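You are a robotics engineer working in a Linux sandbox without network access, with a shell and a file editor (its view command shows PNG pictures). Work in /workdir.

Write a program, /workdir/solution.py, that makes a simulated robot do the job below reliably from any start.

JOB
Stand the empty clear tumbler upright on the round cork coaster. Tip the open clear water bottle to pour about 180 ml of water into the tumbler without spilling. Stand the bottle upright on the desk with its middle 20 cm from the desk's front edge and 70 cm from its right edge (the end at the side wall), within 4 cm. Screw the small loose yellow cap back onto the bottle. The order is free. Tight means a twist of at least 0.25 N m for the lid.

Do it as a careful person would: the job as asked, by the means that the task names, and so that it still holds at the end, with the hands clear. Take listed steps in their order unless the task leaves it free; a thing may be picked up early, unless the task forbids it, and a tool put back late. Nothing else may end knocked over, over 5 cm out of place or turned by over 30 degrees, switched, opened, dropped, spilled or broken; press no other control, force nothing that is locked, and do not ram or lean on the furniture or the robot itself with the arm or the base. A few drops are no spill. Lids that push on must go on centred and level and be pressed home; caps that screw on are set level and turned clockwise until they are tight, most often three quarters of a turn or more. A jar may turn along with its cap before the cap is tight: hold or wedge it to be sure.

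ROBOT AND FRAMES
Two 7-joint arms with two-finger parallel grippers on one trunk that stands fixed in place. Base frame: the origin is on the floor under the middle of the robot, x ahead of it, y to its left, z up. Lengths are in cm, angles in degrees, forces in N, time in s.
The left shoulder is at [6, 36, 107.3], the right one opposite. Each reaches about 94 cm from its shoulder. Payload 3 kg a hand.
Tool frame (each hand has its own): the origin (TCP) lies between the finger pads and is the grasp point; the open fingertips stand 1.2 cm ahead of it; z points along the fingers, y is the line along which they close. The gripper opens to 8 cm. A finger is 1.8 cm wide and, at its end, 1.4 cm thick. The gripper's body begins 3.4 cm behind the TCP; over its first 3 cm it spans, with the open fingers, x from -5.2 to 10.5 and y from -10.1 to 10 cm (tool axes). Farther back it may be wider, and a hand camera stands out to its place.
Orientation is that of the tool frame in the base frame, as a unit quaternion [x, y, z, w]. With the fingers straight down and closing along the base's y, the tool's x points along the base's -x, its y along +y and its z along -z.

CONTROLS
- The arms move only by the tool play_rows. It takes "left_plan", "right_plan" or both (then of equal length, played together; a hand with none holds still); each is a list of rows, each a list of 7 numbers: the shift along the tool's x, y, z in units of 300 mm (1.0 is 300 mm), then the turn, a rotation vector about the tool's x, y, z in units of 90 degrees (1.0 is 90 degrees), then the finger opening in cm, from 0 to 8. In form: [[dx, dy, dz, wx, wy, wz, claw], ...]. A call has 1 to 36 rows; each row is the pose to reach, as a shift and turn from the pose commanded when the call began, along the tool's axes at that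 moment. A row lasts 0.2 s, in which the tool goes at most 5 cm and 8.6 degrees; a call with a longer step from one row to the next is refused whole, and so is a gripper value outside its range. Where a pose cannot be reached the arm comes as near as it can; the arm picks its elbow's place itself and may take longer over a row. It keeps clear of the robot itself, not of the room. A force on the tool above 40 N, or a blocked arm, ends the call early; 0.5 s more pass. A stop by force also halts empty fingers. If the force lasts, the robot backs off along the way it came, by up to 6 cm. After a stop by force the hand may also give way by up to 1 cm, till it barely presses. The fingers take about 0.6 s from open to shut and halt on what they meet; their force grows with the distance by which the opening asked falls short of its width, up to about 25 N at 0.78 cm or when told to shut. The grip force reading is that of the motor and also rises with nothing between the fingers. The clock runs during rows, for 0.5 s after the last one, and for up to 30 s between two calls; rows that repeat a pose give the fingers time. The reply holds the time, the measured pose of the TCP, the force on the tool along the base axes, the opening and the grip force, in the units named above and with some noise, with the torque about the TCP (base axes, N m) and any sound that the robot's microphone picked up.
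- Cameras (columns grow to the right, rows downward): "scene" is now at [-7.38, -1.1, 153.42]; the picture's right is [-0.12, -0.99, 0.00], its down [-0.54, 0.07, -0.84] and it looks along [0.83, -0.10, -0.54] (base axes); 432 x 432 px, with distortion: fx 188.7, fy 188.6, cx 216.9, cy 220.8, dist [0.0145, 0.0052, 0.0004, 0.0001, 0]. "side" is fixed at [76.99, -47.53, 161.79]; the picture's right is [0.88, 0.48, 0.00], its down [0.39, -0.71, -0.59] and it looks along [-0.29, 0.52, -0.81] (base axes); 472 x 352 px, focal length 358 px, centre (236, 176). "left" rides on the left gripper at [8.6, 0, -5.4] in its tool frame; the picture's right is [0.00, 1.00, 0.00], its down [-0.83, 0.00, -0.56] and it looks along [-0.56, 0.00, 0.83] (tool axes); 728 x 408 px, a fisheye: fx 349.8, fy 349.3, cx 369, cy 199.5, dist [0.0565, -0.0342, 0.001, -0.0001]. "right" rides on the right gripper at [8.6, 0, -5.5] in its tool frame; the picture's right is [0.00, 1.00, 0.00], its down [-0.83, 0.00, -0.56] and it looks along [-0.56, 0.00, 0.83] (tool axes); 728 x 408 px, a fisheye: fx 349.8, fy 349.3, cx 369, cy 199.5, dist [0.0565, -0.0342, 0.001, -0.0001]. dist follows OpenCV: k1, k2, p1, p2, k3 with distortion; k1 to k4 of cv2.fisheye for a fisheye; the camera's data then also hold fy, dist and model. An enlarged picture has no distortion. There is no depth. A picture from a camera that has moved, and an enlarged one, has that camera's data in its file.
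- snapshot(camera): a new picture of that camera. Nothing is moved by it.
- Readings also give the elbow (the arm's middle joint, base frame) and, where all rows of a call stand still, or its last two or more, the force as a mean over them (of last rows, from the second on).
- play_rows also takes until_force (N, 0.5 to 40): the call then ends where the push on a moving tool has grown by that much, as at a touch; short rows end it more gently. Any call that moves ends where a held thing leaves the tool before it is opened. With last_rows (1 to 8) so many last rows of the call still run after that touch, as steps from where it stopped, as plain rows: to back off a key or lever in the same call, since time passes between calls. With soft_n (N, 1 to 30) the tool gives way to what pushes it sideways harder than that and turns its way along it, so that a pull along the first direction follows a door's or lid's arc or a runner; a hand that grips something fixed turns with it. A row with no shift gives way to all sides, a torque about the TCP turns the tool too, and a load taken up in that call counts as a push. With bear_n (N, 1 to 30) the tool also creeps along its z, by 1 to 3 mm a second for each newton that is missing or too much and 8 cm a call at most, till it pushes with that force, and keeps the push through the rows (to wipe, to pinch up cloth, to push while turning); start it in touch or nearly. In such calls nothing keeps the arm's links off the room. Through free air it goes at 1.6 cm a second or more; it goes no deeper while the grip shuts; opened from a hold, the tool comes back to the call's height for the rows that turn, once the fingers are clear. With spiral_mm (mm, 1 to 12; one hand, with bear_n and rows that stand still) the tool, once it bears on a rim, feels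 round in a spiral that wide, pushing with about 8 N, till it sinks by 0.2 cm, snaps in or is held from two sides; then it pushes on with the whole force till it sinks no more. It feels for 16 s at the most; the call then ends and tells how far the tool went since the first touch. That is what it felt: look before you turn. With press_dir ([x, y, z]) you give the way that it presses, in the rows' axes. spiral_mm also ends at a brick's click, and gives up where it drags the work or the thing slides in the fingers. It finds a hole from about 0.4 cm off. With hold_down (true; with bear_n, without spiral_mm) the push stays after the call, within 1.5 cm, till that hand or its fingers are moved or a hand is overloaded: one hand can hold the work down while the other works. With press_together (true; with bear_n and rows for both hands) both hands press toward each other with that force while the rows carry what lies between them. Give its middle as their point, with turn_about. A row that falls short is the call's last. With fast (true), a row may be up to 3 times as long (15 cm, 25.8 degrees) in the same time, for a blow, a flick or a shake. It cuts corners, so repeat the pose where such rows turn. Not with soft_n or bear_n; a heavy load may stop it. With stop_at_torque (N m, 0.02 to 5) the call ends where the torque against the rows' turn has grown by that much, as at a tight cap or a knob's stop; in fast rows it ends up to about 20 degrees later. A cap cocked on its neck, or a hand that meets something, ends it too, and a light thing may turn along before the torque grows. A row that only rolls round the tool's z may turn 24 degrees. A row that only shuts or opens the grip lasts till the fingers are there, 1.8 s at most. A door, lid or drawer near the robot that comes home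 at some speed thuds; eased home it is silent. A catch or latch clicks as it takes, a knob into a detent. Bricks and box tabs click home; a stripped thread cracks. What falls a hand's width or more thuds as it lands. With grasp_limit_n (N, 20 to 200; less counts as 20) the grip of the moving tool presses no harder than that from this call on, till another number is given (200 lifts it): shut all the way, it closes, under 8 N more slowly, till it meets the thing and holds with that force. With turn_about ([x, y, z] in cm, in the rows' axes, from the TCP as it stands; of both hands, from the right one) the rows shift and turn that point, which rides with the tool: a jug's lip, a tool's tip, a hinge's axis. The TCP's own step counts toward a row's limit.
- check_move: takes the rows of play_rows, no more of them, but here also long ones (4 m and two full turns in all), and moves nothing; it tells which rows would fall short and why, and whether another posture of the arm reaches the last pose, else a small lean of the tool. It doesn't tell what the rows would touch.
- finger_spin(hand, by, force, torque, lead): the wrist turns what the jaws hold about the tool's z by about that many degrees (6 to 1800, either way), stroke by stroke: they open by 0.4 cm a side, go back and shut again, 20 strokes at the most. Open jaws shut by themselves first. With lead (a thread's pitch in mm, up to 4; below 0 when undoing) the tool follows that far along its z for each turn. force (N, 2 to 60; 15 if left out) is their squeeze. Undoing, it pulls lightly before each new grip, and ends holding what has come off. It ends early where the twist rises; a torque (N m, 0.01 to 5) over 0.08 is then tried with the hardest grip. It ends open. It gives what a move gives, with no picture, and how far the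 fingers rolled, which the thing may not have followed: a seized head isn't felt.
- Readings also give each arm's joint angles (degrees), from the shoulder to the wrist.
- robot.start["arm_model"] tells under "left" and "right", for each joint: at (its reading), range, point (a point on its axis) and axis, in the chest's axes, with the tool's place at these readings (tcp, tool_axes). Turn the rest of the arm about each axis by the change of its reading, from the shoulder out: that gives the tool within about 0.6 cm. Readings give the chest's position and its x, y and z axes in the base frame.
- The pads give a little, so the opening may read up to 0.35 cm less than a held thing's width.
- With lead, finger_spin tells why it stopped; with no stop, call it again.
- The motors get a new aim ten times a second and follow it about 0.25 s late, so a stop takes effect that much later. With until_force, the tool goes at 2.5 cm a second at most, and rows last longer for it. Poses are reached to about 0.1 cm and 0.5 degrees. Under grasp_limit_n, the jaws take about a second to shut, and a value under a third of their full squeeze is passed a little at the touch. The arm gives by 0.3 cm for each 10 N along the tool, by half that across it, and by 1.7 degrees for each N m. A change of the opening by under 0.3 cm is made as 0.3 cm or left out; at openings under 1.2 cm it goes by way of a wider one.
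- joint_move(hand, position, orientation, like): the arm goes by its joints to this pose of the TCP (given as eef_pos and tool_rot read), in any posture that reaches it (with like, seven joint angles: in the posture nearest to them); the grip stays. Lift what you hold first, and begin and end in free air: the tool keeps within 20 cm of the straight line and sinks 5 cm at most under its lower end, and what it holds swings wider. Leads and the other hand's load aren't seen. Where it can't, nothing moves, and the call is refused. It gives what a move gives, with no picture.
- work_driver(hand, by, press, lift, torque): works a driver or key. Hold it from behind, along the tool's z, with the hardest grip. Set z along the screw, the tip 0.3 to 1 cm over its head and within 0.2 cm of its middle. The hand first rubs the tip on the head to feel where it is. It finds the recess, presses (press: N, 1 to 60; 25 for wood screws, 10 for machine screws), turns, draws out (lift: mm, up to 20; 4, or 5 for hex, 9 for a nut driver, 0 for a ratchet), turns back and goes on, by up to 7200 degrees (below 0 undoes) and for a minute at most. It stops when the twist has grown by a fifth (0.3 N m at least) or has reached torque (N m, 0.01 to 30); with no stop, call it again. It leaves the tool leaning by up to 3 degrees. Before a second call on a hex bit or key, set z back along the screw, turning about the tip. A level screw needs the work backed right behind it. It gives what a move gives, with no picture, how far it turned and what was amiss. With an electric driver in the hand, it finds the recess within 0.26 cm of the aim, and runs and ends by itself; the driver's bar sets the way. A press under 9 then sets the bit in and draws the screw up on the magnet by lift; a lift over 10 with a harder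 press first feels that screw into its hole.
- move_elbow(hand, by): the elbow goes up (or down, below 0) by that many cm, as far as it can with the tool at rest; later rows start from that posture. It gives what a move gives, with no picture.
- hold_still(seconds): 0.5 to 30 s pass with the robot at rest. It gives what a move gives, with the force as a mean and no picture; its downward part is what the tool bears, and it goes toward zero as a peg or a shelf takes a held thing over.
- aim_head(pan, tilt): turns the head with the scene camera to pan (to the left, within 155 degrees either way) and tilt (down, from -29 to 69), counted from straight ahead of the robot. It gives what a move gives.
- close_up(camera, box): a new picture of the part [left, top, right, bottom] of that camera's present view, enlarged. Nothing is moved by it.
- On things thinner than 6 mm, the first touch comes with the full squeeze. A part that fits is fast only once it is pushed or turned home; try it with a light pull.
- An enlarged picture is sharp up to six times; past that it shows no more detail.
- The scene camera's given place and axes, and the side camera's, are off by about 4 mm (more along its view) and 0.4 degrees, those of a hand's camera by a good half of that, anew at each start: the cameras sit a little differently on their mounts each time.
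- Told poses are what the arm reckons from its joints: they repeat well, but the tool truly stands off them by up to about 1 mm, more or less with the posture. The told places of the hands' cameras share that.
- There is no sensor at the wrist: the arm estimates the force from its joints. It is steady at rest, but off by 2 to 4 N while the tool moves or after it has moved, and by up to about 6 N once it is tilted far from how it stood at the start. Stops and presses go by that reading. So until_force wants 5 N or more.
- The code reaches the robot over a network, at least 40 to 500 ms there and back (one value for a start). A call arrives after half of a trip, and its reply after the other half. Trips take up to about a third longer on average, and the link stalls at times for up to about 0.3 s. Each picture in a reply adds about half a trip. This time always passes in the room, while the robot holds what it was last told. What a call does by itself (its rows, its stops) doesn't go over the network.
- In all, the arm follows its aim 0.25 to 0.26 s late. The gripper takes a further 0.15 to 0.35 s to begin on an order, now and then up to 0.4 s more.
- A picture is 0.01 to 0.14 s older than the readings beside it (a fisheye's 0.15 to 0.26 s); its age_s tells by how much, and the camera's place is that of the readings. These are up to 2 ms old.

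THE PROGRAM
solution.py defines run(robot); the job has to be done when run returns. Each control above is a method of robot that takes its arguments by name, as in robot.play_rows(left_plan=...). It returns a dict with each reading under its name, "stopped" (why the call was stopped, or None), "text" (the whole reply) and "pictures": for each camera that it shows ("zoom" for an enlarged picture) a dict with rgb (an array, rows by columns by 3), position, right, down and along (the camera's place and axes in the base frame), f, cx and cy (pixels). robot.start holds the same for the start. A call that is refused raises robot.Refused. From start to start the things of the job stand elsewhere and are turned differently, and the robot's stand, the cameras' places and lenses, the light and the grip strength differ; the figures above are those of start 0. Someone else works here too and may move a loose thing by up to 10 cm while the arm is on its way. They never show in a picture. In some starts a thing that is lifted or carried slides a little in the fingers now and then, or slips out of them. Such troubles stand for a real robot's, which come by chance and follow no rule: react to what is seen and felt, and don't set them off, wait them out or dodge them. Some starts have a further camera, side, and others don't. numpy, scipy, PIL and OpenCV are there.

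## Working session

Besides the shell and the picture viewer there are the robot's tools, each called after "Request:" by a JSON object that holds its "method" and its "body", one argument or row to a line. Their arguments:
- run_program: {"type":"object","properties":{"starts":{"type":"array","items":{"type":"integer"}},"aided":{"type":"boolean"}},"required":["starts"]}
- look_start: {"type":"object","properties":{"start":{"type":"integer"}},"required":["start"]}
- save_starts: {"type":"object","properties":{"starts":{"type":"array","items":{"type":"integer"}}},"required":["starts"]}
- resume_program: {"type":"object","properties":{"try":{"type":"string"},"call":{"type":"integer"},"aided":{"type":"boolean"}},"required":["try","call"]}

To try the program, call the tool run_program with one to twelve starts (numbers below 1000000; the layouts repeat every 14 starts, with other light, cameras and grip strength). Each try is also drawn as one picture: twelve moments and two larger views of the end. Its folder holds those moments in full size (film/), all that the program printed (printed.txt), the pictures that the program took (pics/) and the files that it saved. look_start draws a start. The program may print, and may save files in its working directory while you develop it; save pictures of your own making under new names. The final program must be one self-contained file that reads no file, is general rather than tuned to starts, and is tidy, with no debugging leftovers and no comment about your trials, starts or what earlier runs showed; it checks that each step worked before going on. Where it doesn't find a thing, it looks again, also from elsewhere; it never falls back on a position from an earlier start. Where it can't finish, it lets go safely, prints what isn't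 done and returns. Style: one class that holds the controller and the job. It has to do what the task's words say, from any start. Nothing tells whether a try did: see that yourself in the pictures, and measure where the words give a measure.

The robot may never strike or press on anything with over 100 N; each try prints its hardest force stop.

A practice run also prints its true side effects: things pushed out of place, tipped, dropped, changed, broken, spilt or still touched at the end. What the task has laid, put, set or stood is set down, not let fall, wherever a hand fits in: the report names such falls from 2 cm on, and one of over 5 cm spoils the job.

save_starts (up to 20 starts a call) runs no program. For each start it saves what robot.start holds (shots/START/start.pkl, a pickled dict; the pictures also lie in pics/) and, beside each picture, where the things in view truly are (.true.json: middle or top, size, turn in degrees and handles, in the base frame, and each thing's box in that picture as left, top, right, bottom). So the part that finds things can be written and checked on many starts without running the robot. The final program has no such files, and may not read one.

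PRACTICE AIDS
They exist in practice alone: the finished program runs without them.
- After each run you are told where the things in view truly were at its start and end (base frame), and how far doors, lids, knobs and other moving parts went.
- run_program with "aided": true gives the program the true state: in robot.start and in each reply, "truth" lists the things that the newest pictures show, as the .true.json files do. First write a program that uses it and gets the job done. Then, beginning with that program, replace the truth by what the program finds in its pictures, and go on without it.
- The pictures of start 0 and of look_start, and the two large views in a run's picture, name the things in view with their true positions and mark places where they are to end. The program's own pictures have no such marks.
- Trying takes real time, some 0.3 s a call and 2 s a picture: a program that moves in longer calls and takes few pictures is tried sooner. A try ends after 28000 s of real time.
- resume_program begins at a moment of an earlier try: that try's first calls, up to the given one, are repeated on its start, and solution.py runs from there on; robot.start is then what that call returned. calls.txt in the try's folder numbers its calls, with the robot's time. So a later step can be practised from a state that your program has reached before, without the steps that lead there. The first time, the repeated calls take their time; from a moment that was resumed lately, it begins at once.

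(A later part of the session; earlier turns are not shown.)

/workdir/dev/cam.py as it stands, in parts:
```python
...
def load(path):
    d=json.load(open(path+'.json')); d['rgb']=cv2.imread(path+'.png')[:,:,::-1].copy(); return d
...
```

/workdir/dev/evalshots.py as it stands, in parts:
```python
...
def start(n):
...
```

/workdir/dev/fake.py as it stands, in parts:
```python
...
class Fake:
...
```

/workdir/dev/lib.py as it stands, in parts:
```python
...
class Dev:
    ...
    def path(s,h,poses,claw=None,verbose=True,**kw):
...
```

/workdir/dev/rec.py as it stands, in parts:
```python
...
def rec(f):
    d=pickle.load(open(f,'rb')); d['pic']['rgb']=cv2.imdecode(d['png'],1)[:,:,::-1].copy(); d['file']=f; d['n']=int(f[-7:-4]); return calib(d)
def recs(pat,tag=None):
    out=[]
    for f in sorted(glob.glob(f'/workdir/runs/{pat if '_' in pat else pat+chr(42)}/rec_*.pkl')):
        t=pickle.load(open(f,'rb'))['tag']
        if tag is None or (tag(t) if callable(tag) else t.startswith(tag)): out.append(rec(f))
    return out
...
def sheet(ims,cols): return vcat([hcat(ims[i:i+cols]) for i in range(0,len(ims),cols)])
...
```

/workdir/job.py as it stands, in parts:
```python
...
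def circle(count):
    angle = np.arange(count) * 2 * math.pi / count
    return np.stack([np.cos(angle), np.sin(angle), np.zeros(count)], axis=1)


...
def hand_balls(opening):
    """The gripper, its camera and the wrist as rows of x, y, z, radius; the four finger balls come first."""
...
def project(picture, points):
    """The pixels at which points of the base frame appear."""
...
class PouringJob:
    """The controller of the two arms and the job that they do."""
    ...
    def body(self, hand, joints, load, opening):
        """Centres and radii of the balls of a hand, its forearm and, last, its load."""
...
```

```bash
cd /workdir && cat dev/fake.py
```

```text
"""kinematic stand-in for the robot, to test the planner offline"""
import sys,pickle,copy,time,json,glob; sys.path[:0]=['/workdir','/workdir/dev']
import numpy as np, job, kin
from job import *
np.set_printoptions(precision=1,suppress=True,linewidth=200)
START=pickle.load(open('/workdir/shots/0/start.pkl','rb'))
LAY=[]
for s in range(14):
    th={}
    for f in glob.glob(f'/workdir/shots/{s}/pics/*.true.json'):
        for t in json.load(open(f))['things']: th[t['name']]=t.get('centre',t.get('top'))[:2]
    th.setdefault('lid',{2:[74,.7],3:[69,1],4:[69,5.4],5:[69,5.9],6:[69,3],10:[64,8],13:[64,8]}.get(s))
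    LAY.append(dict(tumbler=th['tumbler'],coaster=th['coaster'],bottle=th['water bottle'],cap=th['lid'],desk=th['desk']))
ROOM=np.load('/workdir/dev/room.npy')
class Fake:
    Refused=ValueError
    def __init__(s): s.start=copy.deepcopy({k:v for k,v in START.items() if k!='pictures'}); s.st=dict(s.start); s.t=0; s.calls=0
    def put(s,h,q):
        p,R,_,_=s.job.kinematics(h,q[None]); s.st[h+'_joint angles']=q.tolist(); s.st[h+'_eef_pos']=p[0].tolist(); s.st[h+'_tool_rot']=Rotation.from_matrix(R[0]).as_quat().tolist()
    def play_rows(s,left_plan=None,right_plan=None,**kw):
        h='left' if left_plan else 'right'; rows=np.array(left_plan or right_plan); assert len(rows)<=36
        p=np.array(s.st[h+'_eef_pos']); R=Rotation.from_quat(s.st[h+'_tool_rot']); q=np.array(s.st[h+'_joint angles'])
        P=p+R.apply(rows[:,:3]*30); RR=R*Rotation.from_rotvec(rows[:,3:6]*90,degrees=True)
        assert np.linalg.norm(np.diff(np.vstack([p,P]),axis=0),axis=1).max()<5.0
        assert np.degrees((Rotation.concatenate([R,RR])[:-1].inv()*RR).magnitude()).max()<8.6
        import warnings; warnings.simplefilter('ignore')
        for a,e in zip(P,RR.as_euler('ZYZ',degrees=True)):
            q=s.job.follow(h,q[None],np.array([[*a,e[0],180-e[1],e[2]]]),3)[0][0]
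        s.put(h,q); s.st['stopped']=None; s.t+=len(rows)*.2+.6; s.calls+=1
        s.st[h+'_opening']=rows[-1,6] or s.job.width(h)
        return dict(s.st)
    def joint_move(s,hand,position,orientation,like):
        q=kin.ik(hand,position,Rotation.from_quat(orientation).as_matrix(),.5); s.put(hand,q[np.argmin(np.linalg.norm(q-like,axis=1))]); s.st['stopped']=None; return dict(s.st)
class J(PouringJob):
    def look(s,hand,*names): return True
    def width(s,h): return np.mean(GRIPPED[h,s.taking[h]])
    def take(s,hand,name,*a,**k):
        s.taking[hand]=name; super().take(hand,name,*a,**k); s.log.append(f"{hand[0]}:{name}{s.pose[hand][3:5]}")
    def set_down(s,hand,h):
        super().set_down(hand,h); s.log.append(f"put{s.foot_of_load(hand)[:2]}y{s.pose[hand][3]:.0f}")
    def plan_pour(s):
        r=super().plan_pour(); s.log.append(f"pour{r[0]} view{r[1][3]:.0f},{apart(r[1],s.place['tumbler']):.0f}"); return r
    def pour(s,side):
        s.tilt_to(side,60,20); s.tilt_to(side,93,20); s.tilt_to(side,0,30); s.poured=180
    def photograph(s,*a): return None
    def box_around(s,*a): return None
    def see_cap(s,*a,**k): return True
    def seat_cap(s,box): s.log.append(f"capyaw{s.pose['right'][3]:.0f}"); s.move('right',shifted(s.pose['right'],-UP*2.6)); return True
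    def screw_cap(s,box): s.move('right',s.pose['right']-[0,0,0,100,0,0]); return True
    def feel_down(s,hand,height,beyond=0,speed=1): return super().feel_down(hand,height,0,speed)
def trial(lay,verbose=True):
    f=Fake(); j=f.job=J(f); j.taking={}; j.log=[]
    j.front=lay['desk'][0]-42.5; j.goal=np.array([j.front+20,lay['desk'][1]-12,75])
    j.place={k:np.array([*v,75.]) for k,v in lay.items() if k!='desk'}
    j.wall=lay['desk'][1]-82; j.room=ROOM
    t=time.time(); res='ok'
    try:
        j.rest('left'); j.rest('right')
        for st in (j.place_tumbler,j.pour_water,j.fit_cap,j.place_bottle): st()
        j.rest('right')
    except Setback as e: res=f'FAIL {st.__name__}: {e}'
    return f"{res} cpu{time.time()-t:.0f} sim{f.t:.0f} n{f.calls} | "+' '.join(j.log)
if __name__=='__main__':
    for i in map(int,sys.argv[1:]): print(i,trial(LAY[i]),flush=True)
```

```bash
cd /workdir && ls runs/021_start10 | head -30; ls runs/021_start10/film; cat runs/021_start10/printed.txt | cut -c1-260; sed -n 115,150p runs/021_start10/calls.txt | cut -c1-220
```

```text
calls.txt
film
film.png
pics
printed.txt
rec_004.pkl
rec_006.pkl
rec_009.pkl
rec_011.pkl
rec_023.pkl
rec_026.pkl
rec_028.pkl
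rec_033.pkl
rec_035.pkl
rec_039.pkl
rec_041.pkl
rec_046.pkl
rec_048.pkl
rec_052.pkl
rec_057.pkl
rec_058.pkl
rec_060.pkl
rec_062.pkl
rec_064.pkl
rec_066.pkl
rec_068.pkl
rec_070.pkl
rec_072.pkl
rec_074.pkl
rec_076.pkl
00_0s.png
01_22s.png
02_50s.png
03_74s.png
04_93s.png
05_120s.png
06_142s.png
07_176s.png
08_214s.png
09_255s.png
10_338s.png
11_392s.png
[6] t=7 w=18 survey {'coaster': [60.8, 18.6], 'tumbler': [60.8, -13.8], 'bottle': [71.1, 17.9], 'cap': [61.7, 7.8]} err {'coaster': (-0.2, -0.1, 0.0), 'tumbler': (-0.3, -0.2, 0.0), 'bottle': (-0.3, -0.1, 0.0)} goal [72.97 -9.01] [-0.03 -0.01]
[9] t=18 w=34 look right ('cap',) True {'cap': (0.1, -0.2, 0.0)}
[11] t=20 w=38 look right ('cap',) True {'cap': (0.1, -0.2, 0.0)}
[14] t=27 w=48 took right cap [61.97  7.8  76.35 70.    0.    0.  ] 3.04
[19] t=45 w=83 down right [ 67.06 -35.99  74.99] 3.04
[23] t=50 w=93 look left () True {}
[26] t=57 w=104 look right ('tumbler',) True {'tumbler': (-0.0, -0.2, 0.0)}
[28] t=59 w=109 look right ('tumbler',) True {'tumbler': (0.2, 0.0, 0.0)}
[31] t=66 w=119 took right tumbler [ 57.77 -12.31  82.3   70.    10.     0.  ] 0.51
[33] t=68 w=124 look left () True {}
[35] t=74 w=138 look right ('coaster',) True {'coaster': (-0.2, -0.1, 0.0)}
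[36] t=76 w=143 down right [60.91 18.67 75.73] 0.48
[39] t=80 w=152 look right ('tumbler', 'coaster') True {'coaster': (-0.2, -0.1, 0.0), 'tumbler': (0.1, 0.0, 0.0)}
[41] t=86 w=162 look right () True {}
[46] t=98 w=179 look left ('bottle',) True {'bottle': (-0.1, -0.2, 0.0)}
[48] t=101 w=185 look left ('bottle',) True {'bottle': (-0.1, -0.2, 0.0)}
[51] t=107 w=194 took left bottle [  71.34   18.16   83.   -100.     90.    180.  ] 5.89
[52] t=107 w=196 look right () True {}
[52] t=107 w=196 pour plan ((-70, 1), array([50.32, 12.48, 91.16, 30.  , 40.  ,  0.  ]))
[58] t=120 w=235 aim [-0.32 -0.   -0.17] [ 0.    0.   -0.03]
[109] t=171 w=774 levels 66.7:0 71.3:0 74.3:0 76.4:0 78.0:0 79.3:0 80.4:0 81.5:0 82.5:31 83.4:41 84.4:61 85.3:76 86.3:97 87.1:112 87.7:130 87.9:141 88.1:150 88.2:157 88.3:160 88.5:164 88.6:167 88.7:161 88.9:164 89.0:173 77.0:173
[120] t=184 w=851 levels 88.7:176 88.9:176 89.0:176 89.1:180 77.1:180
[126] t=207 w=899 down left [ 59.06 -22.03  74.71] 5.86
[134] t=226 w=944 look right ('cap',) True {'cap': (0.2, -0.2, 0.0)}
[136] t=228 w=949 look right ('cap',) True {'cap': (0.2, -0.2, 0.0)}
[139] t=235 w=962 took right cap [ 67.29 -36.09  76.51 120.    12.     0.  ] 3.04
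[142] t=240 w=976 down right [ 67.04 -42.02  74.99] 3.04
[148] t=252 w=1000 look left ('bottle',) True {'bottle': (-0.0, -0.2, 0.0)}
[150] t=255 w=1007 look left ('bottle',) True {'bottle': (-0.0, -0.3, 0.0)}
[153] t=261 w=1018 took left bottle [ 58.87 -21.81  83.   -60.    90.   180.  ] 5.95
[156] t=266 w=1031 down left [ 59.09 -22.02  74.98] 5.95
[161] t=276 w=1056 look right ('cap',) True {'cap': (0.3, 0.1, 0.0)}
[163] t=278 w=1062 look right ('cap',) True {'cap': (0.3, 0.0, 0.0)}
[166] t=285 w=1077 took right cap [ 67.2  -41.77  76.35 180.     0.     0.  ] 3.07
[172] t=293 w=1106 cap True [-0.04 -0.15 23.42] true (array([-0.2 , -0.2 , 23.34]), 0, 0) load [0.04 0.05 1.24]
[174] t=295 w=1115 cap True [-0.02 -0.01 22.07] true (array([-0.2 , -0.1 , 21.94]), 0, 0) load [ 0.02 -0.03  1.27]
[176] t=297 w=1122 cap True [-0.04  0.02 21.68] true (array([-0.2 , -0.1 , 21.64]), 0, 0) load [ 0.03 -0.01  1.3 ]
[179] t=302 w=1138 cap True [ 0.04  0.03 20.69] true (array([ 0.  ,  0.1 , 20.64]), 0, 0) load [-0.06  0.01  1.32]
  [183] t=338 finger_spin stopped: the twist at the wrist rose to the torque asked for
[183] t=338 w=1233 spin (720, 0.4) True 1.0, 0.0], [0.0, 0.0, 1.0]] | head pan, tilt: [-1.1, 48.4] | fingers rolled: 164.0 | strokes: 4 | stopped: the twist at the wrist rose to the torque asked for
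[184] t=338 w=1237 cap True [-0.06  0.08 20.31] true (array([ 0.  ,  0.  , 20.34]), 0, 0) load [-0.04 -0.08  1.35]
[190] t=348 w=1263 look right ('bottle',) True {'bottle': (0.3, -0.2, 0.0)}
[192] t=351 w=1270 look right ('bottle',) True {'bottle': (0.3, -0.3, 0.0)}
[195] t=358 w=1288 took right bottle [ 59.28 -22.23  96.73 120.     0.     0.  ] 3.07
[201] t=370 w=1334 look left () True {}
[203] t=376 w=1352 down right [73.13 -8.97 75.02] 3.07
[207] t=382 w=1364 look right ('bottle',) True {'bottle': (0.3, -0.3, 0.0)}
[212] t=392 w=1382 MOVED? tumbler [61.11 18.71 75.6 ] -> [59.86 17.81 75.6 ]
[212] t=392 w=1382 survey {'coaster': [60.8, 18.2], 'tumbler': [59.9, 17.8], 'bottle': [72.7, -8.9]} err {'coaster': (-0.2, -0.5, 0.0), 'tumbler': (-0.2, -0.2, 0.0), 'bottle': (-0.2, -0.3, 0.0)} goal [72.97 -9.01] [-0.03 -0.01]
Done, with 180 ml
115 178.1 s close_up
116 179.7 s play_rows
117 179.9 s close_up
118 181.8 s play_rows
119 183.6 s hold_still
120 183.9 s close_up
121 188.9 s play_rows
122 193.0 s play_rows
123 197.8 s play_rows
124 202.1 s play_rows
125 204.0 s play_rows
126 206.7 s play_rows
127 208.9 s play_rows
128 210.9 s play_rows
129 212.6 s play_rows
130 214.0 s play_rows
131 218.4 s play_rows
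132 224.1 s play_rows
133 226.3 s play_rows
134 226.6 s snapshot
135 228.5 s play_rows
136 228.8 s snapshot
137 230.2 s play_rows
138 232.7 s play_rows
139 235.0 s play_rows
140 236.4 s play_rows
141 238.1 s play_rows
142 240.5 s play_rows
143 242.7 s play_rows
144 244.0 s play_rows
145 245.5 s play_rows
146 250.0 s play_rows
147 251.9 s play_rows
148 252.2 s snapshot
149 254.8 s play_rows
150 255.1 s snapshot
```

View /workdir/runs/021_start10/film.png

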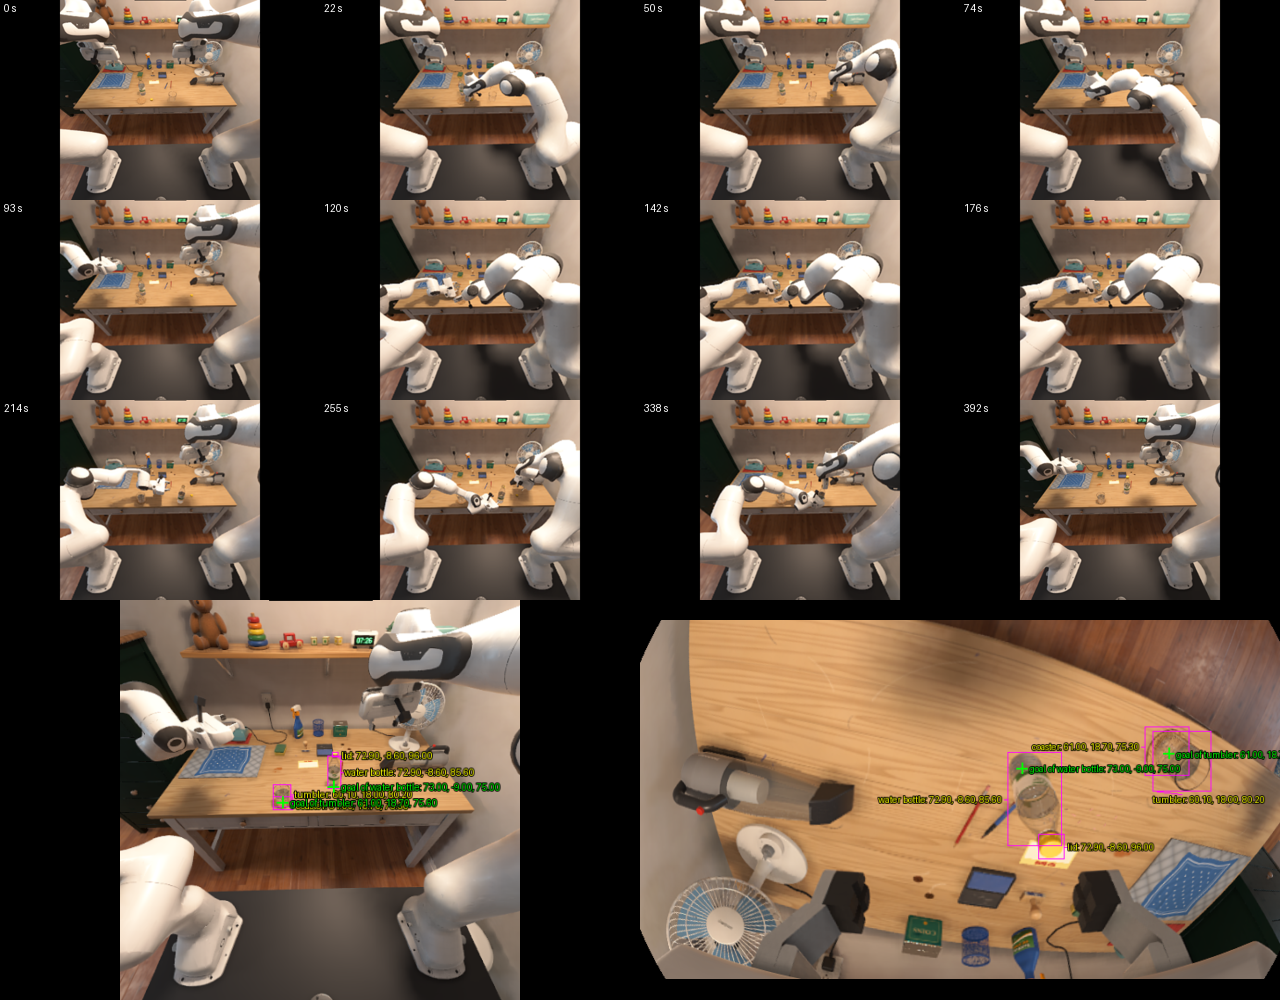

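```bash
cd /workdir && cat > /tmp/a.py <<'E'
import sys; sys.path[:0]=['/workdir/dev']
from rec import *
for d in recs('021_start10'):
    if d['n']>=115 or d['n'] in (52,57,58):
        t=d['truth']['tumbler']
        print(d['n'],d['tag'],d['camera'],'tumbler' in d['seen'],t['centre'],t.get('turn'),d['pose']['left'],d['pose']['right'])
E
python /tmp/a.py | cut -c1-230
```

```text
52 look  right True [61.0, 18.7, 80.2] None [  71.34   18.16   83.   -100.     90.    180.  ] [ 58. -24. 118.  15.   0.   0.]
57 aim_lip  right True [61.0, 18.7, 80.2] None [ 72.34  23.27  85.59 -70.    90.   235.  ] [50.32 12.48 91.16 30.   40.    0.  ]
58 aim_lip  right True [61.0, 18.7, 80.2] None [ 72.34  23.27  85.59 -70.    90.   235.  ] [50.32 12.48 91.16 30.   40.    0.  ]
115 read_level  right True [61.0, 18.7, 80.2] None [ 73.78  23.61  87.63 -70.    90.   269.01] [50.32 12.48 91.16 30.   40.    0.  ]
117 read_level  right True [61.0, 18.7, 80.2] None [ 73.78  23.61  87.65 -70.    90.   269.14] [50.32 12.48 91.16 30.   40.    0.  ]
120 read_level  right True [61.0, 18.7, 80.2] None [ 73.69  23.58  86.71 -70.    90.   257.14] [50.32 12.48 91.16 30.   40.    0.  ]
134 look cap right True [60.1, 18.0, 80.2] None [ 66.  34. 116. -45.  90. 180.] [ 67.06 -35.99  86.51 120.    12.     0.  ]
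136 look cap right True [60.1, 18.0, 80.2] None [ 66.  34. 116. -45.  90. 180.] [ 67.32 -36.07  79.51 120.    12.     0.  ]
148 look bottle left True [60.1, 18.0, 80.2] None [ 52.36 -10.43  95.   -60.    90.   180.  ] [ 67.05 -42.04  86.5  120.    12.     0.  ]
150 look bottle left True [60.1, 18.0, 80.2] None [ 55.39 -15.74  83.   -60.    90.   180.  ] [ 67.05 -42.04  86.5  120.    12.     0.  ]
161 look cap right True [60.1, 18.0, 80.2] None [ 58.89 -21.66  82.99 -60.    90.   180.  ] [ 67.04 -42.02  86.35 180.     0.     0.  ]
163 look cap right True [60.1, 18.0, 80.2] None [ 58.89 -21.66  82.99 -60.    90.   180.  ] [ 67.25 -41.73  79.35 180.     0.     0.  ]
171 fit_cap  right True [60.1, 18.0, 80.2] None [ 58.89 -21.66  82.99 -60.    90.   180.  ] [ 59.07 -22.02  99.64 180.     0.     0.  ]
172 see_cap  right True [60.1, 18.0, 80.2] None [ 58.89 -21.66  82.99 -60.    90.   180.  ] [ 59.07 -22.02  99.64 180.     0.     0.  ]
174 see_cap  right True [60.1, 18.0, 80.2] None [ 58.89 -21.66  82.99 -60.    90.   180.  ] [ 59.11 -21.86  98.32 180.     0.     0.  ]
176 see_cap  right True [60.1, 18.0, 80.2] None [ 58.89 -21.66  82.99 -60.    90.   180.  ] [ 59.14 -21.85  97.95 180.     0.     0.  ]
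179 see_cap  right True [60.1, 18.0, 80.2] None [ 58.89 -21.66  82.99 -60.    90.   180.  ] [ 59.22 -21.84  96.99 179.89   0.     0.  ]
184 see_cap  right True [60.1, 18.0, 80.2] None [ 58.89 -21.66  82.99 -60.    90.   180.  ] [ 58.97 -21.84  96.63  83.03   0.     0.  ]
190 look bottle right True [60.1, 18.0, 80.2] None [ 58.89 -21.66  82.99 -60.    90.   180.  ] [ 59.11 -21.89 109.7  120.     0.     0.  ]
192 look bottle right True [60.1, 18.0, 80.2] None [ 58.89 -21.66  82.99 -60.    90.   180.  ] [ 59.28 -22.14 101.23 120.     0.     0.  ]
201 look  left True [60.1, 18.0, 80.2] None [ 66.  34. 116. -45.  90. 180.] [ 59.28 -22.23  98.43 120.     0.     0.  ]
207 look bottle right True [60.1, 18.0, 80.2] None [ 66.  34. 116. -45.  90. 180.] [ 73.04  -9.   109.72 119.74   0.     0.  ]
210 calibrate  left True [60.1, 18.0, 80.2] None [ 66.  34. 116. -45.  90. 180.] [ 58. -24. 118.  15.   0.   0.]
212 calibrate  right True [60.1, 18.0, 80.2] None [ 66.  34. 116. -45.  90. 180.] [ 58. -24. 118.  15.   0.   0.]
```

```bash
cd /workdir && cat dev/cam.py | head -60; cat > /tmp/a.py <<'E'
import sys; sys.path[:0]=['/workdir/dev']
from rec import *
import job, fake
st=pickle.load(open('shots/10/start.pkl','rb')); sc=st['pictures']['scene']
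f=fake.Fake(); j=job.PouringJob(f)
ims=[]
for fr,n in (('09_255s',150),('10_338s',184),('06_142s',80),('11_392s',212)):
    d=rec(f'runs/021_start10/rec_{n:03d}.pkl') if n!=80 else recs('021_start10','read_level')[10]
    im=cv2.imread(f'runs/021_start10/film/{fr}.png'); print(im.shape)
    k=4; s=im.shape[1]/432
    im=cv2.resize(im,None,fx=k/s,fy=k/s,interpolation=cv2.INTER_CUBIC)
    for h in('left','right'):
        c,r,_=j.body(h,np.array([d['state'][h+'_joint angles']]),None,d['claw'][h])
        for p,rad in zip(c[0],r):
            u=np.ravel(project(sc,p[None]))[:2]; z=(p-sc['position'])@sc['along']
            cv2.circle(im,tuple(((u+.5)*k).astype(int).tolist()),int(max(1,rad*sc['f']/z*k)),(0,255,0) if h=='left' else (255,0,255),1)
    ims.append(im[300:1100,0:1300])
cv2.imwrite('/tmp/o.png',cv2.resize(sheet(ims,2),None,fx=.7,fy=.7,interpolation=cv2.INTER_AREA))
E
python /tmp/a.py
```

```text
import numpy as np, cv2, json, pickle
def load(path):
    d=json.load(open(path+'.json')); d['rgb']=cv2.imread(path+'.png')[:,:,::-1].copy(); return d
def project(c,P):
    P=np.asarray(P,float)-np.asarray(c['position'])
    x=P@np.asarray(c['right']); y=P@np.asarray(c['down']); z=P@np.asarray(c['along'])
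    f=c['f']; fy=c.get('fy',f); m=c.get('model')
    if m=='fisheye':
        r=np.hypot(x,y)+1e-12; th=np.arctan2(r,z); k=c['dist']; t2=th*th
        s=th*(1+t2*(k[0]+t2*(k[1]+t2*(k[2]+t2*k[3]))))/r
        u,v=x*s,y*s
    else:
        u,v=x/z,y/z
        if m=='radial':
            k1,k2,p1,p2,k3=c['dist']; r2=u*u+v*v; g=1+r2*(k1+r2*(k2+r2*k3))
            u,v=u*g+2*p1*u*v+p2*(r2+2*u*u), v*g+p1*(r2+2*v*v)+2*p2*u*v
    return np.stack([c['cx']+f*u,c['cy']+fy*v],-1)
def plane(c,o,ex,ey,xs,ys):
    X,Y=np.meshgrid(xs,ys)
    P=np.asarray(o,float)+X[...,None]*np.asarray(ex,float)+Y[...,None]*np.asarray(ey,float)
    uv=project(c,P).astype(np.float32)
    return cv2.remap(c['rgb'],uv[...,0],uv[...,1],cv2.INTER_LINEAR)
def elevation(c,xy,z0,z1,w,res,grid=True):
    d=np.array(xy)-np.asarray(c['position'])[:2]; d/=np.linalg.norm(d)
    xs=np.arange(-w,w,res); zs=np.arange(z1,z0,-res)
    im=plane(c,[*xy,0],[d[1],-d[0],0],[0,0,1],xs,zs).copy()
    if grid:
        for z in range(int(np.ceil(z0)),int(z1)+1):
            r=int(round((z1-z)/res)); cv2.line(im,(0,r),(12,r),(0,255,255),1); cv2.putText(im,str(z),(14,r+4),0,.4,(0,255,255),1); cv2.line(im,(im.shape[1]-12,r),(im.shape[1],r),(0,255,255),1)
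        for x in range(-int(w),int(w)+1):
            r=int(round((x+w)/res)); cv2.line(im,(r,0),(r,12),(0,255,255),1)
    return im
def save(im,p='/tmp/m.png'): cv2.imwrite(p,np.ascontiguousarray(im[:,:,::-1]))
def hcat(ims):
    h=max(i.shape[0] for i in ims); return np.hstack([np.pad(i,((0,h-i.shape[0]),(0,0),(0,0))) for i in ims])
def vcat(ims):
    w=max(i.shape[1] for i in ims); return np.vstack([np.pad(i,((0,0),(0,w-i.shape[1]),(0,0))) for i in ims])
(400, 640, 3)Traceback (most recent call last):
  File "/tmp/a.py", line 13, in <module>
    c,r,_=j.body(h,np.array([d['state'][h+'_joint angles']]),None,d['claw'][h])
                             ~~~~~~~~~~^^^^^^^^^^^^^^^^^^^
KeyError: 'left_joint angles'
```

```bash
cd /workdir && python - <<'E'
import sys; sys.path[:0]=['/workdir/dev']
from rec import *
d=rec('runs/021_start10/rec_150.pkl'); print(d['state'].keys(), d['meas'])
E
ls runs/021_start10 | grep -v rec_; ls runs/021_start10/pics | tail -5
```

```text
dict_keys(['stopped', 'taken']) {'left': (array([ 55.33, -15.67,  82.93]), array([[ 0.  , -0.87,  0.5 ],
       [ 0.  , -0.5 , -0.87],
       [ 1.  ,  0.  , -0.  ]])), 'right': (array([ 67.06, -42.02,  86.5 ]), array([[ 0.49, -0.87, -0.1 ],
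       [-0.85, -0.5 ,  0.18],
       [-0.2 ,  0.  , -0.98]]))}
calls.txt
film
film.png
pics
printed.txt
solution.py
243_right.png
246_left.json
246_left.png
248_right.json
248_right.png
```

View /workdir/runs/021_start10/film/08_214s.png

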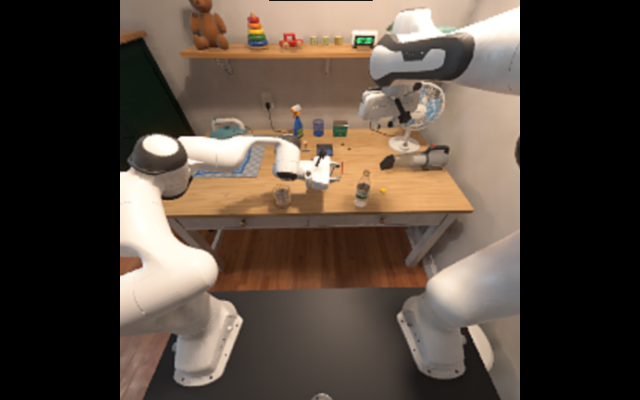

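```bash
cd /workdir && sed -n 1,60p dev/kin.py | cut -c1-200; cat > /tmp/a.py <<'E'
import sys; sys.path[:0]=['/workdir/dev']
from rec import *
import job, fake
st=pickle.load(open('shots/10/start.pkl','rb')); sc=st['pictures']['scene']
f=fake.Fake(); j=job.PouringJob(f)
ims=[]
for fr,n in (('09_255s',150),('10_338s',184),('06_142s',80),('11_392s',212)):
    d=rec(f'runs/021_start10/rec_{n:03d}.pkl') if n!=80 else recs('021_start10','read_level')[10]
    im=cv2.imread(f'runs/021_start10/film/{fr}.png')[:,120:520]
    k=6; s=im.shape[1]/432
    im=cv2.resize(im,None,fx=k/s,fy=k/s,interpolation=cv2.INTER_CUBIC)
    for h in('left','right'):
        b=job.hand_balls(d['claw'][h]); c=b[:,:3]@d['meas'][h][1].T+d['meas'][h][0]; r=b[:,3]
        for p,rad in zip(c,r):
            u=np.ravel(project(sc,p[None]))[:2]; z=(p-sc['position'])@sc['along']
            cv2.circle(im,tuple(((u+.5)*k).astype(int).tolist()),int(max(1,rad*sc['f']/z*k)),(0,255,0) if h=='left' else (255,0,255),1)
    u=(np.ravel(project(sc,d['meas']['left'][0][None]))*k).astype(int)
    x0=max(0,u[0]-500); ims.append(im[u[1]-280:u[1]+170,x0:x0+680])
cv2.imwrite('/tmp/o.png',sheet(ims,2))
E
python /tmp/a.py
```

```text
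import numpy as np
from lib import *
def RZ(a):
    a=np.asarray(a,float); c,s=np.cos(a),np.sin(a); o=np.zeros_like(a)
    return np.stack([c,-s,o,s,c,o,o,o,o+1],-1).reshape(a.shape+(3,3))
def RY(a):
    a=np.asarray(a,float); c,s=np.cos(a),np.sin(a); o=np.zeros_like(a)
    return np.stack([c,o,s,o,o+1,o,-s,o,c],-1).reshape(a.shape+(3,3))
UP=np.array([8.25,0,31.6]); FORE=np.array([-8.25,0,38.4]); HAND=np.array([-8.8,0,20.7])
LIM=np.array([[-164.0, 164.0], [-99.0, 99.0], [-164.0, 164.0], [6.0, 174.0], [-164.0, 164.0], [-33.0, 179.0], [-209.0, 119.0]])
def sg(h): s=1 if h=='right' else -1; return np.array([s,1,s,1,s,1,s])
def sh(h): return np.array([6,36 if h=='left' else -36,107.3])
def fk(h,q):
    a=np.radians(q)*sg(h); a=np.moveaxis(a,-1,0)
    R3=RZ(a[0])@RY(a[1])@RZ(a[2]); E=sh(h)+R3@UP; R4=R3@RY(a[3]); W=E+R4@FORE
    R5=R4@RZ(a[4]); R6=R5@RY(a[5]); return W+R6@HAND,R6@RZ(a[6]),E,W,R4,R5,R6
def ik(h,p,R,step=2.):
    s=sg(h); q7=np.radians(np.arange(LIM[6,0],LIM[6,1],step))*s[6]
    R6=R@RZ(-q7); d=sh(h)-(np.asarray(p)-R6@HAND)
    lu,lf=np.linalg.norm(UP),np.linalg.norm(FORE)
    with np.errstate(invalid='ignore'):
        q4=np.arccos(((d*d).sum(1)-lu*lu-lf*lf)/(2*lu*lf))+np.arctan2(UP[0],UP[2])-np.arctan2(FORE[0],FORE[2])
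        v4=-(RY(-q4)@UP)-FORE; v6=np.einsum('nji,nj->ni',R6,d)
        half=np.arccos(v4[:,2]/np.hypot(v6[:,0],v6[:,2])); mid=np.arctan2(-v6[:,0],v6[:,2])
    out=[]
    for k in(1,-1):
        q6=mid+k*half; v5=np.einsum('nij,nj->ni',RY(q6),v6)
        q5=np.arctan2(v4[:,1],v4[:,0])-np.arctan2(v5[:,1],v5[:,0])
        R3=R6@RY(-q6)@RZ(-q5)@RY(-q4)
        for m in(1,-1):
            q=np.stack([np.arctan2(m*R3[:,1,2],m*R3[:,0,2]),m*np.arccos(np.clip(R3[:,2,2],-1,1)),np.arctan2(m*R3[:,2,1],-m*R3[:,2,0]),q4,q5,q6,q7],1)
            q=np.degrees(q)*s; q[:,:6]=(q[:,:6]+180)%360-180; out.append(q)
    q=np.vstack(out); return q[((q>LIM[:,0])&(q<LIM[:,1])).all(1)]
def margin(q): return np.minimum(q-LIM[:,0],LIM[:,1]-q).min(-1)
def best(h,p,R,near=None,f=None):
    q=ik(h,p,R)
    if not len(q): return None
    _,_,E,W,*_=fk(h,q)
    ok=((W[:,2]>83)|(W[:,0]<45))&(E[:,2]>95)&(margin(q)>3)
    if f is not None: ok&=f(q)
    if not ok.any(): return None
    q=q[ok]; sc=np.minimum(margin(q),25)+0.1*W[ok,2]
    if near is not None: sc-=0.05*np.linalg.norm(q-near,axis=1)
    return q[np.argmax(sc)]
def things(r):
    o={}
    for t in r.get('truth') or []: o[t['name']]=t
    return o
def box(c,P,half):
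    from cam import project
    u,v=project(c,P); H,W=c['rgb'].shape[:2]; u=np.clip(u,half,W-half); v=np.clip(v,half,H-half); return [u-half,v-half,u+half,v+half]
PROF=np.array([[0.15,2.6],[1.0,3.12],[13.6,3.12],[15,2.9],[19.3,1.15],[21.3,1.1]])
def held(theta):
    z=np.linspace(PROF[0,0],21.3,400); r=np.interp(z,*PROF.T); t=np.radians(theta)
    # water where z cos - x sin < 21.3 cos - 1.1 sin  (x toward the lip)
    x0=(1.1*np.sin(t)-(21.3-z)*np.cos(t))/max(np.sin(t),1e-6); c=np.clip(x0/r,-1,1)
    return np.trapezoid(r*r*(np.arccos(c)-c*np.sqrt(1-c*c)),z)
def upright(h):
    z=np.linspace(PROF[0,0],h,400); return np.trapezoid(np.pi*np.interp(z,*PROF.T)**2,z)
```

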